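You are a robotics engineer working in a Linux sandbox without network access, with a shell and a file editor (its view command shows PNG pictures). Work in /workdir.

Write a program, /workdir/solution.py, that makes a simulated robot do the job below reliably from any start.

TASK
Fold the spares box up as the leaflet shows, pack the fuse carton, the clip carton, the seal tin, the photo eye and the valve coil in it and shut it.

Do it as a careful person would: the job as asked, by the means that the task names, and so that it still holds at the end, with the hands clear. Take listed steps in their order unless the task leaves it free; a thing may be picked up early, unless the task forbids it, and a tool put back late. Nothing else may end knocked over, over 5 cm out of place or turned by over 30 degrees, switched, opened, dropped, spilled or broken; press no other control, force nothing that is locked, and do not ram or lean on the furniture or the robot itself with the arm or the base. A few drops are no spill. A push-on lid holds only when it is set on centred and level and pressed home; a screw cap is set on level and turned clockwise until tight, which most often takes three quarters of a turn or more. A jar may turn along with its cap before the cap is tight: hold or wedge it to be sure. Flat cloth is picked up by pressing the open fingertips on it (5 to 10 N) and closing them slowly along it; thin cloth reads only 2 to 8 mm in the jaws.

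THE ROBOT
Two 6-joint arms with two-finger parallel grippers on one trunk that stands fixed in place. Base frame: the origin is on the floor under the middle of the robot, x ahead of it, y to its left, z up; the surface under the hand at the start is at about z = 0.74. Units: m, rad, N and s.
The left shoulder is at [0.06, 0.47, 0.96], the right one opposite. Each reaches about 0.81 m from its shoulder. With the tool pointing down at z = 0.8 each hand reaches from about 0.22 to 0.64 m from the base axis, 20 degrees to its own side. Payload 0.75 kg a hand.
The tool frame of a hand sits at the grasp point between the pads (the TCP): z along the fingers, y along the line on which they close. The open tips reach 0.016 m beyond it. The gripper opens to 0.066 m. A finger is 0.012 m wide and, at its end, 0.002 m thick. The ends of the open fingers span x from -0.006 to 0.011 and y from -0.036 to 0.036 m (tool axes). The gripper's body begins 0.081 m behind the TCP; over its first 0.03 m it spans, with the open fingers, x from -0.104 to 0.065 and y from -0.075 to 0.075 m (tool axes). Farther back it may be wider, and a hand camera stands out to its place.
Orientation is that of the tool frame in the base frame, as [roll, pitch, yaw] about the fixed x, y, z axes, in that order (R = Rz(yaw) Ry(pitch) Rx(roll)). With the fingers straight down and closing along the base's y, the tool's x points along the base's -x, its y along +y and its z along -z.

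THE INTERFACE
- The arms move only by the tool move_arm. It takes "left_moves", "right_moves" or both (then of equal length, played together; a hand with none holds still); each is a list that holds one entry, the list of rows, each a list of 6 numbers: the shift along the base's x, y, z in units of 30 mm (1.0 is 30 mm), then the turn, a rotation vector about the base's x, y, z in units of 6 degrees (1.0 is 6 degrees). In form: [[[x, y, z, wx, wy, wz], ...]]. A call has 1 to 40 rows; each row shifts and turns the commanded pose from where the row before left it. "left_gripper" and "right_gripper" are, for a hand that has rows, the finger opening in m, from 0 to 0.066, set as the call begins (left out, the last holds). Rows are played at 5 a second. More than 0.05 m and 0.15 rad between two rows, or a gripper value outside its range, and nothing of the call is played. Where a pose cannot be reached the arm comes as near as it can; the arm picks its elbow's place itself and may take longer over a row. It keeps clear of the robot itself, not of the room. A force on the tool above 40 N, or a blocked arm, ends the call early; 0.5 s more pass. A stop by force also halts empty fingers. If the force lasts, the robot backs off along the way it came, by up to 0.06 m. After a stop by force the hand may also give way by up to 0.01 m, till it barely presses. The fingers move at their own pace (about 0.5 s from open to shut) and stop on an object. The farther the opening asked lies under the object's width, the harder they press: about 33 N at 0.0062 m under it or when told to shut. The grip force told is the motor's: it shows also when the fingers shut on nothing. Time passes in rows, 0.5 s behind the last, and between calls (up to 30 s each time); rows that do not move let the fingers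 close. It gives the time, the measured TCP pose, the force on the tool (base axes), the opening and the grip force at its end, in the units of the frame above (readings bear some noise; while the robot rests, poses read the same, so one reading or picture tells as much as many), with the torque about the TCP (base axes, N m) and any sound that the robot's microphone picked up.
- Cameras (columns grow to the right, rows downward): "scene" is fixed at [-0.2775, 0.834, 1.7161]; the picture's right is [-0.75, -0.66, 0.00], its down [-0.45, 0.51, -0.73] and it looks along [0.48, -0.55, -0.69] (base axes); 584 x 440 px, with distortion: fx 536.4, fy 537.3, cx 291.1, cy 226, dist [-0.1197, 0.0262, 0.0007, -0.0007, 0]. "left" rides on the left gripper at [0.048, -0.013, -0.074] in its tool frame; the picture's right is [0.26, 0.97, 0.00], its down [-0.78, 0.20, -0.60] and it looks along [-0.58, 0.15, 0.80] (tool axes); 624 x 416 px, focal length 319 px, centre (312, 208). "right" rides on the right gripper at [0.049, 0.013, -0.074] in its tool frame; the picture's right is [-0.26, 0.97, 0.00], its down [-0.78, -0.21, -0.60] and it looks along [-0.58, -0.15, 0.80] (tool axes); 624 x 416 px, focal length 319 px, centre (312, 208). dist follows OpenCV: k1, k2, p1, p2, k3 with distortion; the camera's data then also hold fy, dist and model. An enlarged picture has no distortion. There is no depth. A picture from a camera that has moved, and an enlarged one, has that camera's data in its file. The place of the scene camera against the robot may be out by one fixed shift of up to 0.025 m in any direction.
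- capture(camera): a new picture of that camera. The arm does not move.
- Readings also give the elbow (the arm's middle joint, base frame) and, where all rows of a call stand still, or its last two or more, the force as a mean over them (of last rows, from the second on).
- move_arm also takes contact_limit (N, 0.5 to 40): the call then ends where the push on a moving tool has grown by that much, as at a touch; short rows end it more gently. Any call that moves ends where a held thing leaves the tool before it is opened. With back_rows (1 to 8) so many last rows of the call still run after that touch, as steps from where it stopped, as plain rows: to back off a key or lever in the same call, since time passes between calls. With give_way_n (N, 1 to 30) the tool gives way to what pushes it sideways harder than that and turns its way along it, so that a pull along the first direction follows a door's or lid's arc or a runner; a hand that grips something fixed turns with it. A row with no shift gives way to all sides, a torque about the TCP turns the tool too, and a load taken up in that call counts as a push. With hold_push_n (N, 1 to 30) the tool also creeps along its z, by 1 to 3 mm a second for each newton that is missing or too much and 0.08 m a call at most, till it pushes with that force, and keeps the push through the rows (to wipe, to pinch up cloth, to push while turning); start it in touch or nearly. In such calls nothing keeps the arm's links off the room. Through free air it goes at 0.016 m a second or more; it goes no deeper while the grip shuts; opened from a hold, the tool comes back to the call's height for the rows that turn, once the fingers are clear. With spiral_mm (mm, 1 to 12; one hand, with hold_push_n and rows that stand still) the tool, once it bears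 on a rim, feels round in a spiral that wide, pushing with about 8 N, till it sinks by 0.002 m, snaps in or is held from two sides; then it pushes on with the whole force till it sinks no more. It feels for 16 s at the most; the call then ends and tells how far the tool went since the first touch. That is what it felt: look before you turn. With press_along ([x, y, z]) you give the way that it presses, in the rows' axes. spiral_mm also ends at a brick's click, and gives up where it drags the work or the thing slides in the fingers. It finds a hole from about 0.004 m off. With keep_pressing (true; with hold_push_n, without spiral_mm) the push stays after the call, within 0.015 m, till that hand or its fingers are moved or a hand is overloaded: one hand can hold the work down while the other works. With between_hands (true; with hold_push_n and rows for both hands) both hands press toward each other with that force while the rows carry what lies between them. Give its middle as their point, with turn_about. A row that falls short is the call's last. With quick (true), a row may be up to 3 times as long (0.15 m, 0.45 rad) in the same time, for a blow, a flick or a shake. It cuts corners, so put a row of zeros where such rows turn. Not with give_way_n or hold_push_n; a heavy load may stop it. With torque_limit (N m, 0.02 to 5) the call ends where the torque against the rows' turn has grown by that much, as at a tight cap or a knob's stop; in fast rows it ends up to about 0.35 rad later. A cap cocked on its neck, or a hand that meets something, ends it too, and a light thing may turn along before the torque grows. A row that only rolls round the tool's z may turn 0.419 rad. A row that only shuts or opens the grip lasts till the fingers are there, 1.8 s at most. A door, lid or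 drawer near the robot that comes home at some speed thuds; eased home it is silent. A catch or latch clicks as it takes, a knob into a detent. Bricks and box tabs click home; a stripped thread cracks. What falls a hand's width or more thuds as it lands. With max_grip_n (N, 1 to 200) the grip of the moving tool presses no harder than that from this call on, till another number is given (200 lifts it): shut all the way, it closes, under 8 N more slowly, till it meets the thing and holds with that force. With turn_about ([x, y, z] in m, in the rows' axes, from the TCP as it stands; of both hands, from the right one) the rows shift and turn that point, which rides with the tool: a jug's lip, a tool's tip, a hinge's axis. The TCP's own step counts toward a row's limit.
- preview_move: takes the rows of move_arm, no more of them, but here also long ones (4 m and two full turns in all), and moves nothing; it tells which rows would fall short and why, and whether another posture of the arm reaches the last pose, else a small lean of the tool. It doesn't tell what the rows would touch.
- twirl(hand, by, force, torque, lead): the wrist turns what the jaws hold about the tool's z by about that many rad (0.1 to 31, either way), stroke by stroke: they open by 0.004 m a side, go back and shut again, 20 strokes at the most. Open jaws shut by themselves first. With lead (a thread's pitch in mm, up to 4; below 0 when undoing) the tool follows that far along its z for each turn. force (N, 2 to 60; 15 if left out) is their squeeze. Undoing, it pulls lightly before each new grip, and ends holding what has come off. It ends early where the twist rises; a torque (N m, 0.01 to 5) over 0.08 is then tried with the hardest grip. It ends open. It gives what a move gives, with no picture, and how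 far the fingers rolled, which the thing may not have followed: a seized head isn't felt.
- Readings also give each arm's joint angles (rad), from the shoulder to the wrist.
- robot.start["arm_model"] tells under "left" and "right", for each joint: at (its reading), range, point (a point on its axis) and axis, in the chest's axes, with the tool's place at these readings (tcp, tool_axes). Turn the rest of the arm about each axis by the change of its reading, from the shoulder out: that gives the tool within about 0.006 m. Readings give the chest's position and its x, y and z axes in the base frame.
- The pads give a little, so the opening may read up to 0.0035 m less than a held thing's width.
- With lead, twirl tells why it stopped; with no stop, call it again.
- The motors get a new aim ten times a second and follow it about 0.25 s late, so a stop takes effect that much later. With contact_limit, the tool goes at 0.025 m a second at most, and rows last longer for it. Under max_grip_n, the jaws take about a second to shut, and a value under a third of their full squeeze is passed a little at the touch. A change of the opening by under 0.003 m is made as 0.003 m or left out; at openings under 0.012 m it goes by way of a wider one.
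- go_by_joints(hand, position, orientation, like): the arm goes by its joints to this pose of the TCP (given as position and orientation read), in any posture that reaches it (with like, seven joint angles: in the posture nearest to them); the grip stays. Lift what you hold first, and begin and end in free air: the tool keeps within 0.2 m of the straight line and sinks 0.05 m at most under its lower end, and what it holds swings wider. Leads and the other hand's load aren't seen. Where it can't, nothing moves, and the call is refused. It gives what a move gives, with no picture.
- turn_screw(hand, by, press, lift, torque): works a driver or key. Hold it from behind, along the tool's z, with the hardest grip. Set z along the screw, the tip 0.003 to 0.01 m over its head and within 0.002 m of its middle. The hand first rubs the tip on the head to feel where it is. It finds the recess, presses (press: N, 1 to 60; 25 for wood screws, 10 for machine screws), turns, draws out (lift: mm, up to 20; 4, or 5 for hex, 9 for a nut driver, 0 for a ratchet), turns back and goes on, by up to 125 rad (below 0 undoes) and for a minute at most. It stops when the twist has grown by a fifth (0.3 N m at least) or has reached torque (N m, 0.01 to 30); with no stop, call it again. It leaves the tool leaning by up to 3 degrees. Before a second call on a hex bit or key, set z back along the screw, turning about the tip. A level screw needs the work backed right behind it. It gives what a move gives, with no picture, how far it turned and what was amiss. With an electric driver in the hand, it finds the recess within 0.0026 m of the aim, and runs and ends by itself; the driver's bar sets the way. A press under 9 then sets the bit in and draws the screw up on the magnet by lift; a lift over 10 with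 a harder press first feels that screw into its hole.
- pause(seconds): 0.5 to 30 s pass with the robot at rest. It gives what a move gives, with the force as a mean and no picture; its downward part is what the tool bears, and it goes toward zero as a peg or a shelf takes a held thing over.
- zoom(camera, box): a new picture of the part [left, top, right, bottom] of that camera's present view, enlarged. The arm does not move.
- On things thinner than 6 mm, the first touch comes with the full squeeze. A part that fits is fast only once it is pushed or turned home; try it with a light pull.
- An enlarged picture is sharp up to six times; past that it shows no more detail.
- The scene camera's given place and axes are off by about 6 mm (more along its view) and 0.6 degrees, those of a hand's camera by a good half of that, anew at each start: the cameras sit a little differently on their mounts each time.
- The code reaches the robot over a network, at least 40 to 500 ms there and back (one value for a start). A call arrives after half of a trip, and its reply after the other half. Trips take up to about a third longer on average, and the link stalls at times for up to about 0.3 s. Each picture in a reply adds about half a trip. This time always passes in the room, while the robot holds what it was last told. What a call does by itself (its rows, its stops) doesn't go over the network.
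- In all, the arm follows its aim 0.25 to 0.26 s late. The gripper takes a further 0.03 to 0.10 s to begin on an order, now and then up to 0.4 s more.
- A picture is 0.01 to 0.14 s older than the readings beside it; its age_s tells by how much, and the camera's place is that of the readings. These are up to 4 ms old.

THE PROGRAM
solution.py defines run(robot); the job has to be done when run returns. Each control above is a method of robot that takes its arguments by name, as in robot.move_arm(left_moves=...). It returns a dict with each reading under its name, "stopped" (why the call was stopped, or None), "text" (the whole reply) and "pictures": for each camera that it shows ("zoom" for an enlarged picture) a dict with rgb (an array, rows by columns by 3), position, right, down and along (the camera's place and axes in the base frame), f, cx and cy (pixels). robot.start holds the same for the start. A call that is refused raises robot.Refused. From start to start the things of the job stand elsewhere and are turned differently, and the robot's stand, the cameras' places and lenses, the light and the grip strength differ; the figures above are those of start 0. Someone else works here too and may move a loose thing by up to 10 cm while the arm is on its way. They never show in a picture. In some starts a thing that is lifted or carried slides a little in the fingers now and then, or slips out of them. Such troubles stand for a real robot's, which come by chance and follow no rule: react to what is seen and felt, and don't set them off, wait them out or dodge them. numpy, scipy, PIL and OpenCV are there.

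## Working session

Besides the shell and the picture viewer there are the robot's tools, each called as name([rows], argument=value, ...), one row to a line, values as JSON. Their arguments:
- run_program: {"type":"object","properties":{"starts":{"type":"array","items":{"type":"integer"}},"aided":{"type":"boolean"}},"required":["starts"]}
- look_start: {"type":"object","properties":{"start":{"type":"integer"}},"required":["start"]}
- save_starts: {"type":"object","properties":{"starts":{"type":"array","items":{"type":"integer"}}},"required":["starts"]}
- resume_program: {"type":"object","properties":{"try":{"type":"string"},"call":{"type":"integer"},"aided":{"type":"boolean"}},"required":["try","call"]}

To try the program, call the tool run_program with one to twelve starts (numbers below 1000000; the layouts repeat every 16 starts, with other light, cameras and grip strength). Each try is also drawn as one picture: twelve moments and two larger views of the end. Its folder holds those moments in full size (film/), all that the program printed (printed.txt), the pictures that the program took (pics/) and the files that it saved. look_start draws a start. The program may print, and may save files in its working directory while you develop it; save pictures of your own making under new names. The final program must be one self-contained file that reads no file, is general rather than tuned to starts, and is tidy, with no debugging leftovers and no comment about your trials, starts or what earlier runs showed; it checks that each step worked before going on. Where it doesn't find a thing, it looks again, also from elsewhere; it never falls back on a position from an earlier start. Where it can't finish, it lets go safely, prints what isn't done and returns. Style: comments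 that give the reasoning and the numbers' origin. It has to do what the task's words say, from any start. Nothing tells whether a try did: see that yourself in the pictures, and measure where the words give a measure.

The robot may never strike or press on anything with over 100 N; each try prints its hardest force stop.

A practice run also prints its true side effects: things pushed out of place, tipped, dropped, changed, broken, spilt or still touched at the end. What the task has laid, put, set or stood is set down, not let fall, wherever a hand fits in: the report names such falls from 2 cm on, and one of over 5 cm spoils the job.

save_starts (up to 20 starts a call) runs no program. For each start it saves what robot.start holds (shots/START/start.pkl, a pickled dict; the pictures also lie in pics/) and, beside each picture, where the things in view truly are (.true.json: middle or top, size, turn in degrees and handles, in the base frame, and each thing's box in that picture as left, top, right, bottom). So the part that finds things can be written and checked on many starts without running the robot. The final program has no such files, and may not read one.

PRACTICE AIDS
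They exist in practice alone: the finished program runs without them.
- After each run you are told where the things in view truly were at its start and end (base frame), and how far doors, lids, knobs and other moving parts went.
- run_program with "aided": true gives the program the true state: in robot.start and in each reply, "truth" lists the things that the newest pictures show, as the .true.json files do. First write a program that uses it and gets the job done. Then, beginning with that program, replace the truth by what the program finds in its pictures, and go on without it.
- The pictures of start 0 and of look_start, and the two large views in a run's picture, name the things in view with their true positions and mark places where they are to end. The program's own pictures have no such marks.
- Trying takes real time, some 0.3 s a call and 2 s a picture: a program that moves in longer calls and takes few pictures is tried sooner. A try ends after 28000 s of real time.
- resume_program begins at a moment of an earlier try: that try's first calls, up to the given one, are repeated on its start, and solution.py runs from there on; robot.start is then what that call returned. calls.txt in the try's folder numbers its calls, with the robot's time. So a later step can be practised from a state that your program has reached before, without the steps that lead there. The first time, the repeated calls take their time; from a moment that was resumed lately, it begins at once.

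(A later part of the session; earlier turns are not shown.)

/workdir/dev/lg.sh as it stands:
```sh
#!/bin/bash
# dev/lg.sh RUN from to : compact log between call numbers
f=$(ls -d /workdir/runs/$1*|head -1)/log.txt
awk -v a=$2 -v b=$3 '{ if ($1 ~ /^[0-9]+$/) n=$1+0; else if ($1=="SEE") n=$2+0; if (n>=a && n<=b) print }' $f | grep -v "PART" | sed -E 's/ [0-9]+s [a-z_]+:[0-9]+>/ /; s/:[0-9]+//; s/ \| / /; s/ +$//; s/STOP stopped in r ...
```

run_program(starts=[0,4,8,13], aided=true)

```text
start 0: the program ran to its end; ended at 1070 s after 590 calls; force stops 10, the hardest at 58 N; side effects: none; picture: runs/066_start0/film.png
truly, at the start (base frame, m): spares box middle [0.369, 0.076, 0.741], turned -27.0 degrees; fuse carton middle [0.448, -0.277, 0.75], turned 168.0 degrees; spares box inside top [0.37, 0.077, 0.743], turned -27.0 degrees; clip carton middle [0.494, 0.445, 0.75], turned -136.0 degrees; seal tin middle [0.476, -0.349, 0.749], turned 14.0 degrees; photo eye middle [0.54, -0.206, 0.75], turned -29.0 degrees; valve coil middle [0.296, 0.437, 0.751], turned -29.0 degrees; spares box back wall middle [0.418, 0.172, 0.741], turned to -0.0 degrees (shut 90.0, open 0.0); spares box left back ear middle [0.308, 0.228, 0.741], turned to 0.0 degrees (shut 90.0, open 0.0); spares box lid middle [0.465, 0.264, 0.741], turned to 0.0 degrees (shut 90.0, open 0.0); spares box left side middle [0.259, 0.132, 0.741], turned to 0.0 degrees (shut 90.0, open 0.0); spares box left lid wing middle [0.367, 0.318, 0.741], turned to 0.0 degrees (shut 90.0, open 0.0); spares box right back ear middle [0.527, 0.116, 0.741], turned to 0.0 degrees (shut 90.0, open 0.0); spares box inner wall middle [0.292, -0.073, 0.741], turned to -0.0 degrees (shut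 90.0, open 0.0); spares box wall top middle [0.306, -0.047, 0.741], turned to -0.0 degrees (shut 90.0, open 0.0); spares box front wall middle [0.319, -0.02, 0.741], turned to -0.0 degrees (shut 90.0, open 0.0)
truly, at the end (base frame, m): spares box middle [0.374, -0.023, 0.742], turned -1.0 degrees; fuse carton middle [0.366, -0.367, 0.75], turned -180.0 degrees; spares box inside top [0.374, -0.021, 0.743], turned -1.0 degrees; clip carton middle [0.494, 0.445, 0.75], turned -136.0 degrees; seal tin middle [0.476, -0.349, 0.749], turned 14.0 degrees; photo eye middle [0.44, -0.427, 0.75], turned -179.0 degrees; valve coil middle [0.296, 0.437, 0.751], turned -29.0 degrees; spares box lid flap middle [0.379, 0.287, 0.742], turned to 0.0 degrees (shut 90.0, open 0.0); spares box inner wall middle [0.371, -0.153, 0.787], turned to 61.5 degrees (shut 90.0, open 0.0); spares box left lid wing middle [0.265, 0.193, 0.742], turned to 0.1 degrees (shut 90.0, open 0.0); spares box lid middle [0.377, 0.188, 0.741], turned to 0.0 degrees (shut 90.0, open 0.0); spares box wall top middle [0.371, -0.158, 0.76], turned to 26.3 degrees (shut 90.0, open 0.0); spares box right lid wing middle [0.49, 0.19, 0.742], turned to 0.1 degrees (shut 90.0, open 0.0); spares box front wall middle [0.372, -0.13, 0.749], turned to 17.4 degrees (shut 90.0, open 0.0); spares box left front ear middle [0.305, -0.1, 0.768], turned to 89.6 degrees (shut 90.0, open 0.0); spares box right front ear middle [0.441, -0.102, 0.769], turned to 90.1 degrees (shut 90.0, open 0.0)
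truly, parts that move: spares box back wall turns from 90 (shut) to 0 (open) degrees: -0 at the start, -0.6 to 3 on the way, -0 at the end; spares box left back ear turns from 90 (shut) to 0 (open) degrees: 0 at the start, -45.6 to 151.7 on the way, 88.4 at the end; spares box lid turns from 90 (shut) to 0 (open) degrees: 0 at the start, -0.1 to 0 on the way, 0 at the end; spares box left side turns from 90 (shut) to 0 (open) degrees: 0 at the start, 0 to 151.2 on the way, 89.2 at the end; spares box left lid wing turns from 90 (shut) to 0 (open) degrees: 0 at the start, 0 to 0.1 on the way, 0.1 at the end; spares box right back ear turns from 90 (shut) to 0 (open) degrees: 0 at the start, -27.4 to 152.7 on the way, 85.3 at the end; spares box inner wall turns from 90 (shut) to 0 (open) degrees: -0 at the start, -0 to 133 on the way, 61.5 at the end; spares box wall top turns from 90 (shut) to 0 (open) degrees: -0 at the start, -0 to 60 on the way, 26.3 at the end
CRASH 8 raise and lock the front wall y({arm: [arm.aim]}, take_up=False)
    ~~~~~~~~~^^^^^^^^^^^^^^^^^^^^^^^^^^^^^^^^^
  File "/workdir/kit.py", line 427, in play
    stopped = self.order(orders, grip or {}, options)
  File "/workdir/kit.py", line 410, in order
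    stopped = self.send(poses, grip, options)
  File "/workdir/kit.py", line 399, in send
    stopped = self.note(self.robot.move_arm(**moves, **widths, **options))['stopped']
                        ~~~~~~~~~~~~~~~~~~~^^^^^^^^^^^^^^^^^^^^^^^^^^^^^^
  File "/workdir/dev/harness.py", line 12, in g
    if S['n']>S.get('cap',1e9): S['cap']=1e9; raise RuntimeError('call cap')
                                              ^^^^^^^^^^^^^^^^^^^^^^^^^^^^^^
RuntimeError: call cap

real 1155 s calls 0:63 1:67 2:95 3:45 4:33 5:15 6:27 7:14 total 580

start 4: the program crashed; ended at 128 s after 62 calls; force stops 0; side effects: none; picture: runs/066_start4/film.png
truly, at the start (base frame, m): spares box middle [0.411, 0.049, 0.741], turned -155.0 degrees; fuse carton middle [0.3, -0.329, 0.75], turned -172.0 degrees; spares box inside top [0.412, 0.048, 0.743], turned -155.0 degrees; clip carton middle [0.599, 0.202, 0.75], turned -163.0 degrees; seal tin middle [0.333, -0.481, 0.749], turned 68.0 degrees; photo eye middle [0.373, -0.324, 0.75], turned 76.0 degrees; valve coil middle [0.391, 0.302, 0.751], turned -29.0 degrees; spares box right lid wing middle [0.399, -0.193, 0.741], turned to 0.0 degrees (shut 90.0, open 0.0); spares box lid flap middle [0.541, -0.232, 0.741], turned to 0.0 degrees (shut 90.0, open 0.0); spares box lid middle [0.5, -0.142, 0.741], turned to 0.0 degrees (shut 90.0, open 0.0); spares box right back ear middle [0.345, -0.1, 0.741], turned to 0.0 degrees (shut 90.0, open 0.0); spares box right front ear middle [0.254, 0.095, 0.741], turned to -0.0 degrees (shut 90.0, open 0.0); spares box back wall middle [0.457, -0.049, 0.741], turned to -0.0 degrees (shut 90.0, open 0.0); spares box right side middle [0.299, -0.002, 0.741], turned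 to 0.0 degrees (shut 90.0, open 0.0); spares box front wall middle [0.366, 0.148, 0.741], turned to -0.0 degrees (shut 90.0, open 0.0); spares box wall top middle [0.353, 0.175, 0.741], turned to -0.0 degrees (shut 90.0, open 0.0)
truly, at the end (base frame, m): spares box middle [0.411, 0.049, 0.741], turned -155.0 degrees; fuse carton middle [0.3, -0.329, 0.75], turned -172.0 degrees; spares box inside top [0.412, 0.048, 0.743], turned -155.0 degrees; seal tin middle [0.333, -0.481, 0.749], turned 68.0 degrees; photo eye middle [0.373, -0.324, 0.75], turned 76.0 degrees; valve coil middle [0.391, 0.302, 0.751], turned -29.0 degrees; spares box inner wall middle [0.341, 0.202, 0.741], turned to -0.0 degrees (shut 90.0, open 0.0); spares box right lid wing middle [0.399, -0.193, 0.741], turned to 0.0 degrees (shut 90.0, open 0.0); spares box wall top middle [0.353, 0.175, 0.741], turned to -0.0 degrees (shut 90.0, open 0.0); spares box left front ear middle [0.478, 0.199, 0.741], turned to -0.0 degrees (shut 90.0, open 0.0); spares box front wall middle [0.366, 0.148, 0.741], turned to -0.0 degrees (shut 90.0, open 0.0); spares box lid flap middle [0.541, -0.232, 0.741], turned to 0.0 degrees (shut 90.0, open 0.0); spares box right back ear middle [0.345, -0.1, 0.741], turned to 0.0 degrees (shut 90.0, open 0.0); spares box right front ear middle [0.254, 0.095, 0.741], turned to -0.0 degrees (shut 90.0, open 0.0); spares box lid middle [0.5, -0.142, 0.741], turned to 0.0 degrees (shut 90.0, open 0.0); spares box left side middle [0.523, 0.101, 0.741], turned to 0.0 degrees (shut 90.0, open 0.0)
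truly, parts that move: spares box right lid wing turns from 90 (shut) to 0 (open) degrees: 0 at the start, 0 to 0 on the way, 0 at the end; spares box lid flap turns from 90 (shut) to 0 (open) degrees: 0 at the start, 0 to 0 on the way, 0 at the end; spares box lid turns from 90 (shut) to 0 (open) degrees: 0 at the start, 0 to 0 on the way, 0 at the end; spares box right back ear turns from 90 (shut) to 0 (open) degrees: 0 at the start, 0 to 0 on the way, 0 at the end; spares box right front ear turns from 90 (shut) to 0 (open) degrees: -0 at the start, -0 to -0 on the way, -0 at the end; spares box back wall turns from 90 (shut) to 0 (open) degrees: -0 at the start, -0 to -0 on the way, -0 at the end; spares box right side turns from 90 (shut) to 0 (open) degrees: 0 at the start, 0 to 0 on the way, 0 at the end; spares box front wall turns from 90 (shut) to 0 (open) degrees: -0 at the start, -0 to -0 on the way, -0 at the end
Traceback (most recent call last):
  File "solution.py", line 3, in run
    def run(robot): practise(robot,cap=220)
                    ~~~~~~~~^^^^^^^^^^^^^^^
  File "/workdir/dev/harness.py", line 121, in practise
    p=true_place(b.box,globals()['scene'](b)); S['gauge']=b.box.place-p; log('gauge',S['gauge'].round(3),[a.errors.round(3) for a in b.arms])
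                                                          ~~~~~~~~~~~^~
TypeError: unsupported operand type(s) for -: 'float' and 'NoneType'

start 8: the program ran to its end; ended at 1149 s after 614 calls; force stops 0; side effects: none; picture: runs/066_start8/film.png
truly, at the start (base frame, m): spares box middle [0.398, -0.128, 0.741], turned 33.0 degrees; fuse carton middle [0.519, -0.382, 0.75], turned -179.0 degrees; clip carton middle [0.431, 0.3, 0.75], turned -23.0 degrees; seal tin middle [0.404, -0.389, 0.749], turned 163.0 degrees; photo eye middle [0.282, -0.557, 0.75], turned -131.0 degrees; valve coil middle [0.247, 0.211, 0.751], turned 90.0 degrees; spares box lid middle [0.284, 0.05, 0.741], turned to 0.0 degrees (shut 90.0, open 0.0); spares box back wall middle [0.34, -0.037, 0.741], turned to -0.0 degrees (shut 90.0, open 0.0); spares box left lid wing middle [0.188, -0.008, 0.741], turned to 0.0 degrees (shut 90.0, open 0.0); spares box left back ear middle [0.237, -0.104, 0.741], turned to 0.0 degrees (shut 90.0, open 0.0); spares box lid flap middle [0.231, 0.133, 0.741], turned to 0.0 degrees (shut 90.0, open 0.0); spares box right lid wing middle [0.377, 0.113, 0.741], turned to 0.0 degrees (shut 90.0, open 0.0); spares box right back ear middle [0.444, 0.029, 0.741], turned to 0.0 degrees (shut 90.0, open 0.0); spares box left side middle [0.295, -0.195, 0.741], turned to 0.0 degrees (shut 90.0, open 0.0); spares box right side middle [0.502, -0.062, 0.741], turned to 0.0 degrees (shut 90.0, open 0.0); spares box left front ear middle [0.353, -0.285, 0.741], turned to -0.0 degrees (shut 90.0, open 0.0)
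truly, at the end (base frame, m): spares box middle [0.374, -0.154, 0.742], turned -4.0 degrees; fuse carton middle [0.519, -0.382, 0.75], turned -179.0 degrees; spares box inside top [0.374, -0.152, 0.743], turned -4.0 degrees; clip carton middle [0.4, 0.434, 0.75], turned -149.0 degrees; seal tin middle [0.404, -0.389, 0.749], turned 163.0 degrees; photo eye middle [0.282, -0.557, 0.75], turned -131.0 degrees; valve coil middle [0.486, 0.435, 0.751], turned 32.0 degrees; spares box wall top middle [0.366, -0.268, 0.787], turned to 33.7 degrees (shut 90.0, open 0.0); spares box inner wall middle [0.368, -0.244, 0.8], turned to 72.3 degrees (shut 90.0, open 0.0); spares box front wall middle [0.367, -0.252, 0.763], turned to 52.2 degrees (shut 90.0, open 0.0); spares box left front ear middle [0.3, -0.228, 0.769], turned to 89.0 degrees (shut 90.0, open 0.0); spares box right front ear middle [0.437, -0.238, 0.769], turned to 88.1 degrees (shut 90.0, open 0.0); spares box left side middle [0.277, -0.147, 0.768], turned to 87.9 degrees (shut 90.0, open 0.0); spares box right side middle [0.471, -0.161, 0.768], turned to 87.5 degrees (shut 90.0, open 0.0); spares box lid flap middle [0.395, 0.155, 0.742], turned to 0.1 degrees (shut 90.0, open 0.0); spares box left back ear middle [0.311, -0.07, 0.769], turned to 88.1 degrees (shut 90.0, open 0.0)
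truly, parts that move: spares box lid turns from 90 (shut) to 0 (open) degrees: 0 at the start, -0.1 to 2.6 on the way, 2.6 at the end; spares box back wall turns from 90 (shut) to 0 (open) degrees: -0 at the start, -0.4 to 2.9 on the way, 2.9 at the end; spares box left lid wing turns from 90 (shut) to 0 (open) degrees: 0 at the start, 0 to 0.1 on the way, 0.1 at the end; spares box left back ear turns from 90 (shut) to 0 (open) degrees: 0 at the start, -37.6 to 152 on the way, 88.1 at the end; spares box lid flap turns from 90 (shut) to 0 (open) degrees: 0 at the start, 0 to 0.1 on the way, 0.1 at the end; spares box right lid wing turns from 90 (shut) to 0 (open) degrees: 0 at the start, 0 to 0.1 on the way, 0.1 at the end; spares box right back ear turns from 90 (shut) to 0 (open) degrees: 0 at the start, -27.9 to 152.6 on the way, 89.7 at the end; spares box left side turns from 90 (shut) to 0 (open) degrees: 0 at the start, 0 to 149.1 on the way, 87.9 at the end
CRASH 8 raise and lock the front wall ~~~^^^^^^^^^^^^^^^^^^^^^^^^^^^^^^^^^^^^^^^^^^^^^^^^^^^^^^^^^^^^^^^^^^^^^^^^^^^^^^
  File "/workdir/kit.py", line 427, in play
    stopped = self.order(orders, grip or {}, options)
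  File "/workdir/kit.py", line 410, in order
    stopped = self.send(poses, grip, options)
  File "/workdir/kit.py", line 399, in send
    stopped = self.note(self.robot.move_arm(**moves, **widths, **options))['stopped']
                        ~~~~~~~~~~~~~~~~~~~^^^^^^^^^^^^^^^^^^^^^^^^^^^^^^
  File "/workdir/dev/harness.py", line 12, in g
    if S['n']>S.get('cap',1e9): S['cap']=1e9; raise RuntimeError('call cap')
                                              ^^^^^^^^^^^^^^^^^^^^^^^^^^^^^^
RuntimeError: call cap

real 1254 s calls 0:63 1:84 2:92 3:50 4:42 5:13 6:23 7:15 total 603

start 13: the program ran to its end; ended at 1974 s after 1000 calls; force stops 1, the hardest at 42 N; side effects: none; picture: runs/066_start13/film.png
truly, at the start (base frame, m): spares box middle [0.462, -0.147, 0.741], turned 5.0 degrees; fuse carton middle [0.612, -0.529, 0.75], turned 93.0 degrees; spares box inside top [0.462, -0.145, 0.743], turned 5.0 degrees; clip carton middle [0.483, 0.383, 0.75], turned 167.0 degrees; seal tin middle [0.392, -0.496, 0.749], turned 144.0 degrees; photo eye middle [0.585, -0.427, 0.75], turned 141.0 degrees; valve coil middle [0.579, 0.172, 0.751], turned 131.0 degrees; spares box left front ear middle [0.348, -0.265, 0.741], turned to -0.0 degrees (shut 90.0, open 0.0); spares box left lid wing middle [0.331, 0.057, 0.741], turned to 0.0 degrees (shut 90.0, open 0.0); spares box wall top middle [0.474, -0.285, 0.741], turned to -0.0 degrees (shut 90.0, open 0.0); spares box inner wall middle [0.476, -0.314, 0.741], turned to -0.0 degrees (shut 90.0, open 0.0); spares box left back ear middle [0.33, -0.05, 0.741], turned to 0.0 degrees (shut 90.0, open 0.0); spares box front wall middle [0.471, -0.255, 0.741], turned to -0.0 degrees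 (shut 90.0, open 0.0); spares box lid middle [0.444, 0.064, 0.741], turned to 0.0 degrees (shut 90.0, open 0.0); spares box back wall middle [0.452, -0.039, 0.741], turned to -0.0 degrees (shut 90.0, open 0.0); spares box left side middle [0.339, -0.157, 0.741], turned to 0.0 degrees (shut 90.0, open 0.0)
truly, at the end (base frame, m): spares box middle [0.38, -0.016, 0.741], turned 8.0 degrees; spares box wall top middle [0.391, -0.093, 0.795], turned to 90.3 degrees (shut 90.0, open 0.0); spares box front wall middle [0.391, -0.097, 0.768], turned to 89.5 degrees (shut 90.0, open 0.0); spares box lid flap middle [0.389, -0.085, 0.782], turned to 89.9 degrees (shut 90.0, open 0.0); spares box inner wall middle [0.39, -0.09, 0.768], turned to 88.9 degrees (shut 90.0, open 0.0); spares box back wall middle [0.368, 0.066, 0.768], turned to 87.4 degrees (shut 90.0, open 0.0); spares box right back ear middle [0.435, 0.071, 0.768], turned to 89.4 degrees (shut 90.0, open 0.0); spares box right front ear middle [0.457, -0.084, 0.768], turned to 89.6 degrees (shut 90.0, open 0.0); spares box left side middle [0.284, -0.029, 0.768], turned to 89.2 degrees (shut 90.0, open 0.0); spares box lid middle [0.378, -0.008, 0.799], turned to 89.2 degrees (shut 90.0, open 0.0)
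truly, parts that move: spares box left front ear turns from 90 (shut) to 0 (open) degrees: -0 at the start, -44.7 to 152 on the way, 89.6 at the end; spares box left lid wing turns from 90 (shut) to 0 (open) degrees: 0 at the start, 0 to 164.8 on the way, 96.9 at the end; spares box wall top turns from 90 (shut) to 0 (open) degrees: -0 at the start, -0.4 to 97.4 on the way, 90.3 at the end; spares box inner wall turns from 90 (shut) to 0 (open) degrees: -0 at the start, -0 to 109.9 on the way, 88.9 at the end; spares box left back ear turns from 90 (shut) to 0 (open) degrees: 0 at the start, -44.6 to 151.6 on the way, 89.4 at the end; spares box front wall turns from 90 (shut) to 0 (open) degrees: -0 at the start, -0.1 to 90.6 on the way, 89.5 at the end; spares box lid turns from 90 (shut) to 0 (open) degrees: 0 at the start, -0.1 to 92.5 on the way, 89.2 at the end; spares box back wall turns from 90 (shut) to 0 (open) degrees: -0 at the start, -1.2 to 90.7 on the way, 87.4 at the end
real 2117 s calls 0:61 1:78 2:158 3:74 4:56 5:17 6:27 7:14 8:91 9:63 10:43 11:45 12:15 13:36 14:33 15:35 16:33 17:34 18:47 19:33 total 993
```

```bash
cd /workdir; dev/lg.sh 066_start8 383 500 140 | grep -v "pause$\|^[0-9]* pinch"
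```

```text
383 travel l [7,147,104] e131.1 w0/25 F[-4,2,1] B=(371,-47,742,-3,0)
384 travel l [14,53,9] e7.1 w0/26 F[-2,3,3]
385 press l [15,49,13] e2.5 w0/25 F[-1,1,-4]
386 press l [18,52,5] e3.9 w0/25 F[-3,5,20] B=(371,-48,741,-3,0)
387 drag l [18,85,5] e3.4 w0/25 F[1,-6,12] fs=87 ffe=88 B=(373,-17,741,-2,0)
388 set_up l [17,86,4] e4.2 w0/25 F[2,-2,9] B=(373,-16,741,-2,0)
389 travel r [-23,-195,227,43,-190,220] e2.9 w66/0 F[-4,-4,-1]
  SEE 391 ok [371.8 -18.5  -2.6] err [-0.6 -0.2 -0.2]
393 travel r [1,-132,15,1,-198,11] e3.7 w66/0 F[-3,-4,1]
418 travel r [-25,-213,229,40,-210,221] e4.3 w66/0 F[-6,-4,-3] B=(375,-15,741,-2,0)
  SEE 420 ok [375.6 -17.1  -2. ] err [ 1.2 -0.1 -0.4] front wall -1(0) wall top 6(4) inner wall 9(4)
422 travel r [-9,-154,44,-10,-207,5] e12.7 w66/0 F[-4,-2,2]
423 raise_front r [1,-148,51,1,-200,11] e1.8 w66/0 F[-5,-2,2]
424 raise_front r [0,-131,45,0,-183,5] e0.5 w66/0 F[-3,-2,3]
425 raise_front r [-1,-115,83,-1,-167,43] e3.3 w66/0 F[0,-1,-6] fw=15 wt=7 iw=25 B=(375,-15,742,-2,0)
426 raise_front pause iw=26
427 raise_front r [-1,-87,106,0,-144,72] e2.9 w66/0 F[-1,-2,-6] fw=35 wt=8 iw=28
428 raise_front pause fw=36 iw=27 B=(375,-15,741,-2,0)
429 raise_front r [1,-52,113,1,-114,88] e2.9 w66/0 F[-4,-7,2] fw=56 iw=29
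431 raise_front r [2,-25,107,2,-89,91] e3.4 w66/0 F[-5,-5,2] fw=72
433 raise_front r [4,-11,96,4,-76,87] e4.8 w66/0 F[-5,-8,4] fw=83 iw=28 ffe=89
435 raise_front r [4,-3,88,4,-68,80] e5.8 w66/0 F[-6,-8,3] fw=90 iw=27 ffe=90
436 raise_front pause wt=9 iw=28
437 raise_front r [4,4,84,4,-61,75] e4.4 w66/0 F[-7,-8,7] wt=15 iw=39
438 raise_front pause wt=17 B=(375,-14,741,-2,0)
439 raise_front r [4,9,77,4,-56,68] e4.1 w66/0 F[-5,-6,7] wt=30 iw=43
440 raise_front pause wt=31
441 raise_front pause wt=32
442 raise_front r [5,-72,106,5,-132,79] e5.9 w66/0 F[6,4,-2] fw=52 wt=16 iw=23 ffe=89 B=(376,-14,741,-2,0)
443 travel r [-22,-197,227,43,-194,219] e4.5 w66/0 F[-5,-3,-1]
  SEE 445 ok [375.  -19.6  -1.9] err [ 0.3 -2.6 -0.2] front wall 53(52) wall top 14(23) inner wall 23(23) near front ear 88(91)
447 travel r [-6,-143,70,-6,-171,39] e11.0 w42/0 F[-4,-1,2] B=(376,-15,741,-2,0)
448 roll_front r [0,-141,78,0,-167,46] e1.3 w42/0 F[-5,-1,3]
449 arc r [0,-67,90,0,-94,58] e2.0 w42/0 F[-4,-4,3] fw=81 wt=19 iw=26
450 roll_to r [1,-47,89,1,-87,42] e2.7 w61/0 F[-4,-3,4] fw=86 wt=24 iw=32
451 roll_to r [1,-44,82,1,-86,37] e2.5 w61/1 F[-4,-2,5] wt=28 iw=37
452 roll_to r [1,-37,73,1,-84,39] e3.2 w58/1 F[-1,0,1] fw=90 wt=32 iw=41 ffe=90
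453 roll_to r [2,-46,57,2,-87,40] e4.3 w44/2 F[-2,-2,6] fw=86 wt=46 iw=55 ffe=89 B=(376,-14,741,-2,0)
454 roll_to r [2,-57,46,2,-89,40] e8.0 w33/1 F[-2,-4,5] fw=84 wt=56 iw=72 nfe=89 fs=88
455 roll_to r [1,-59,39,1,-88,39] e7.3 w30/2 F[-1,-1,6] fw=86 wt=61 iw=82 fs=89 B=(376,-15,741,-2,0)
456 roll_to r [-1,-54,25,-1,-88,28] e8.0 w34/1 F[-5,-4,5] fw=88 wt=62 iw=90
457 roll_to r [-1,-55,20,-1,-85,24] e1.9 w30/1 F[-5,-4,5] iw=94
459 roll_to r [1,-61,17,1,-84,21] e1.1 w23/2 F[2,4,2] fw=90 wt=61 iw=104 nfe=90 fs=88 ffe=90  STOP 2 (right hand): the held thing left the t
460 roll_to l [20,53,5] e5.1 w0/26 F[-1,0,11]
461 roll_to r [0,-62,17,1,-85,21] e1.7 w23/1 F[5,10,-1] fw=89 iw=105
462 lock_tabs r [3,-72,18,3,-81,19] e3.4 w9/33 F[6,7,-1] fw=90 wt=60 iw=120 B=(377,-15,741,-1,0)
463 lock_tabs r [3,-72,19,3,-81,20] e3.6 w9/18 F[6,9,-2]
464 lock_tabs r [4,-72,18,4,-83,20] e5.1 w11/17 F[-4,-5,4] wt=61 iw=119
465 lock_tabs r [4,-72,17,4,-85,20] e6.8 w13/18 F[-7,-9,8]
466 lock_tabs r [4,-72,16,4,-86,20] e9.2 w15/17 F[-9,-10,14] iw=118
467 lock_tabs r [4,-71,15,4,-87,20] e11.4 w17/18 F[-11,-14,19] B=(378,-14,741,0,0)
468 relax r [4,-72,15,4,-88,21] e0.7 w17/18 F[-5,-5,2] B=(378,-14,742,0,0)
469 roll_to r [1,-56,18,1,-85,22] e4.2 w30/1 F[6,8,-3] fw=89 wt=52 iw=107 B=(378,-14,741,0,0)
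470 roll_to r [-1,-50,30,0,-84,33] e1.6 w34/1 F[5,8,1] fw=87 wt=47 iw=96 ffe=89
471 roll_to r [1,-57,45,0,-86,44] e2.4 w29/0 F[5,7,-3] fw=84 wt=42 iw=88
472 roll_to r [2,-54,51,1,-86,45] e2.9 w32/1 F[5,4,-2] fw=83 wt=39 iw=79
473 roll_to r [3,-46,59,3,-87,42] e4.4 w45/1 F[5,4,-2] fw=81 wt=35 iw=70
474 roll_to r [-1,-55,46,-1,-86,40] e6.0 w32/3 F[-3,-8,2] fw=82 wt=41 iw=84
475 roll_to r [-2,-56,42,-2,-84,38] e6.1 w28/1 F[2,2,0] fw=85 wt=42 iw=92 nfe=89  STOP 3 (right hand): the held thing left the tool; the com
476 roll_to l [21,54,4] e6.6 w0/25 F[-3,4,14]
477 roll_to r [1,-54,48,1,-82,46] e2.7 w28/1 F[-5,-7,3] fw=89 wt=39 iw=84 nfe=90 ffe=90 B=(378,-15,741,0,0)
478 roll_to r [-6,-51,24,-5,-84,27] e9.6 w33/0 F[-5,-5,2] fw=87 wt=47 iw=101 nfe=89 fs=89 ffe=89
479 roll_to r [-5,-52,22,-5,-82,26] e5.2 w30/2 F[-6,-7,4] fw=90 wt=48 iw=104 nfe=90 ffe=90
481 roll_to r [-1,-61,18,-1,-82,22] e1.4 w22/2 F[-8,-7,3] wt=52 iw=113 fs=88 B=(379,-14,741,0,0)
482 lock_tabs r [2,-70,19,2,-79,21] e3.6 w9/30 F[4,5,-1] wt=58 iw=121 B=(381,-12,741,0,0)
483 lock_tabs r [2,-70,19,3,-79,20] e3.9 w9/17 F[4,4,-1] wt=59 iw=120
484 lock_tabs r [3,-69,19,3,-80,21] e4.3 w11/18 F[-5,-9,5] wt=60
485 lock_tabs r [3,-70,17,3,-82,20] e6.0 w13/17 F[-10,-14,10] iw=119 B=(382,-12,741,1,0)
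486 lock_tabs r [3,-69,16,3,-83,21] e8.1 w15/18 F[-9,-13,14]
487 lock_tabs r [5,-69,15,5,-85,21] e10.8 w17/18 F[-12,-17,18]
488 relax r [4,-69,15,5,-85,21] e0.4 w17/17 F[-8,-11,3] B=(383,-12,742,1,0)
489 roll_to r [2,-51,20,2,-80,24] e3.6 w30/1 F[5,8,0] fw=88 wt=50 iw=105 B=(383,-12,741,1,0)
490 roll_to r [-1,-48,30,-1,-82,33] e2.0 w34/1 F[6,9,-3] fw=86 wt=46 iw=96 nfe=89 ffe=89
491 roll_to r [0,-54,44,0,-84,43] e1.3 w29/2 F[4,7,-2] fw=84 wt=43 iw=90
492 roll_to r [1,-55,51,1,-86,44] e3.2 w32/1 F[6,5,-3] fw=79 wt=39 iw=82 ffe=88
493 roll_to r [3,-47,59,2,-88,41] e4.5 w45/1 F[6,3,-2] fw=76 wt=35 iw=72
494 roll_to r [-1,-54,46,-1,-86,40] e6.0 w33/0 F[-2,-3,5] fw=81 wt=40 iw=86 fs=89 ffe=89
495 roll_to r [-2,-55,36,-2,-85,35] e9.6 w30/1 F[2,3,2] fw=86 wt=44 iw=101  STOP 3 (right hand): the held thing left the tool; the comma
496 roll_to l [24,56,4] e9.7 w0/25 F[2,0,10] iw=100
497 roll_to r [-2,-54,43,-2,-83,42] e3.0 w28/2 F[0,2,-6] fw=85 wt=42 iw=92
498 roll_to r [-3,-52,26,-3,-85,29] e6.3 w33/1 F[-4,-4,2] fw=87 wt=47 iw=102
499 roll_to r [-2,-51,26,-1,-81,30] e5.3 w30/2 F[-6,-7,3] fw=88 iw=103 ffe=90
500 roll_front pause nfe=90 fs=88
```

```bash
cd /workdir && ls && wc -l src/*.py
```

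```text
__pycache__
build.py
dev
kit.py
lib
pics
runs
shots
solution.py
src
start0
  130 src/a_geometry.py
   51 src/b_hand.py
  278 src/c_arm.py
  125 src/d_box.py
  360 src/e_sight.py
  292 src/f_bench.py
  328 src/g_fold.py
  206 src/h_pack.py
  125 src/i_lid.py
   30 src/j_run.py
 1925 total
```

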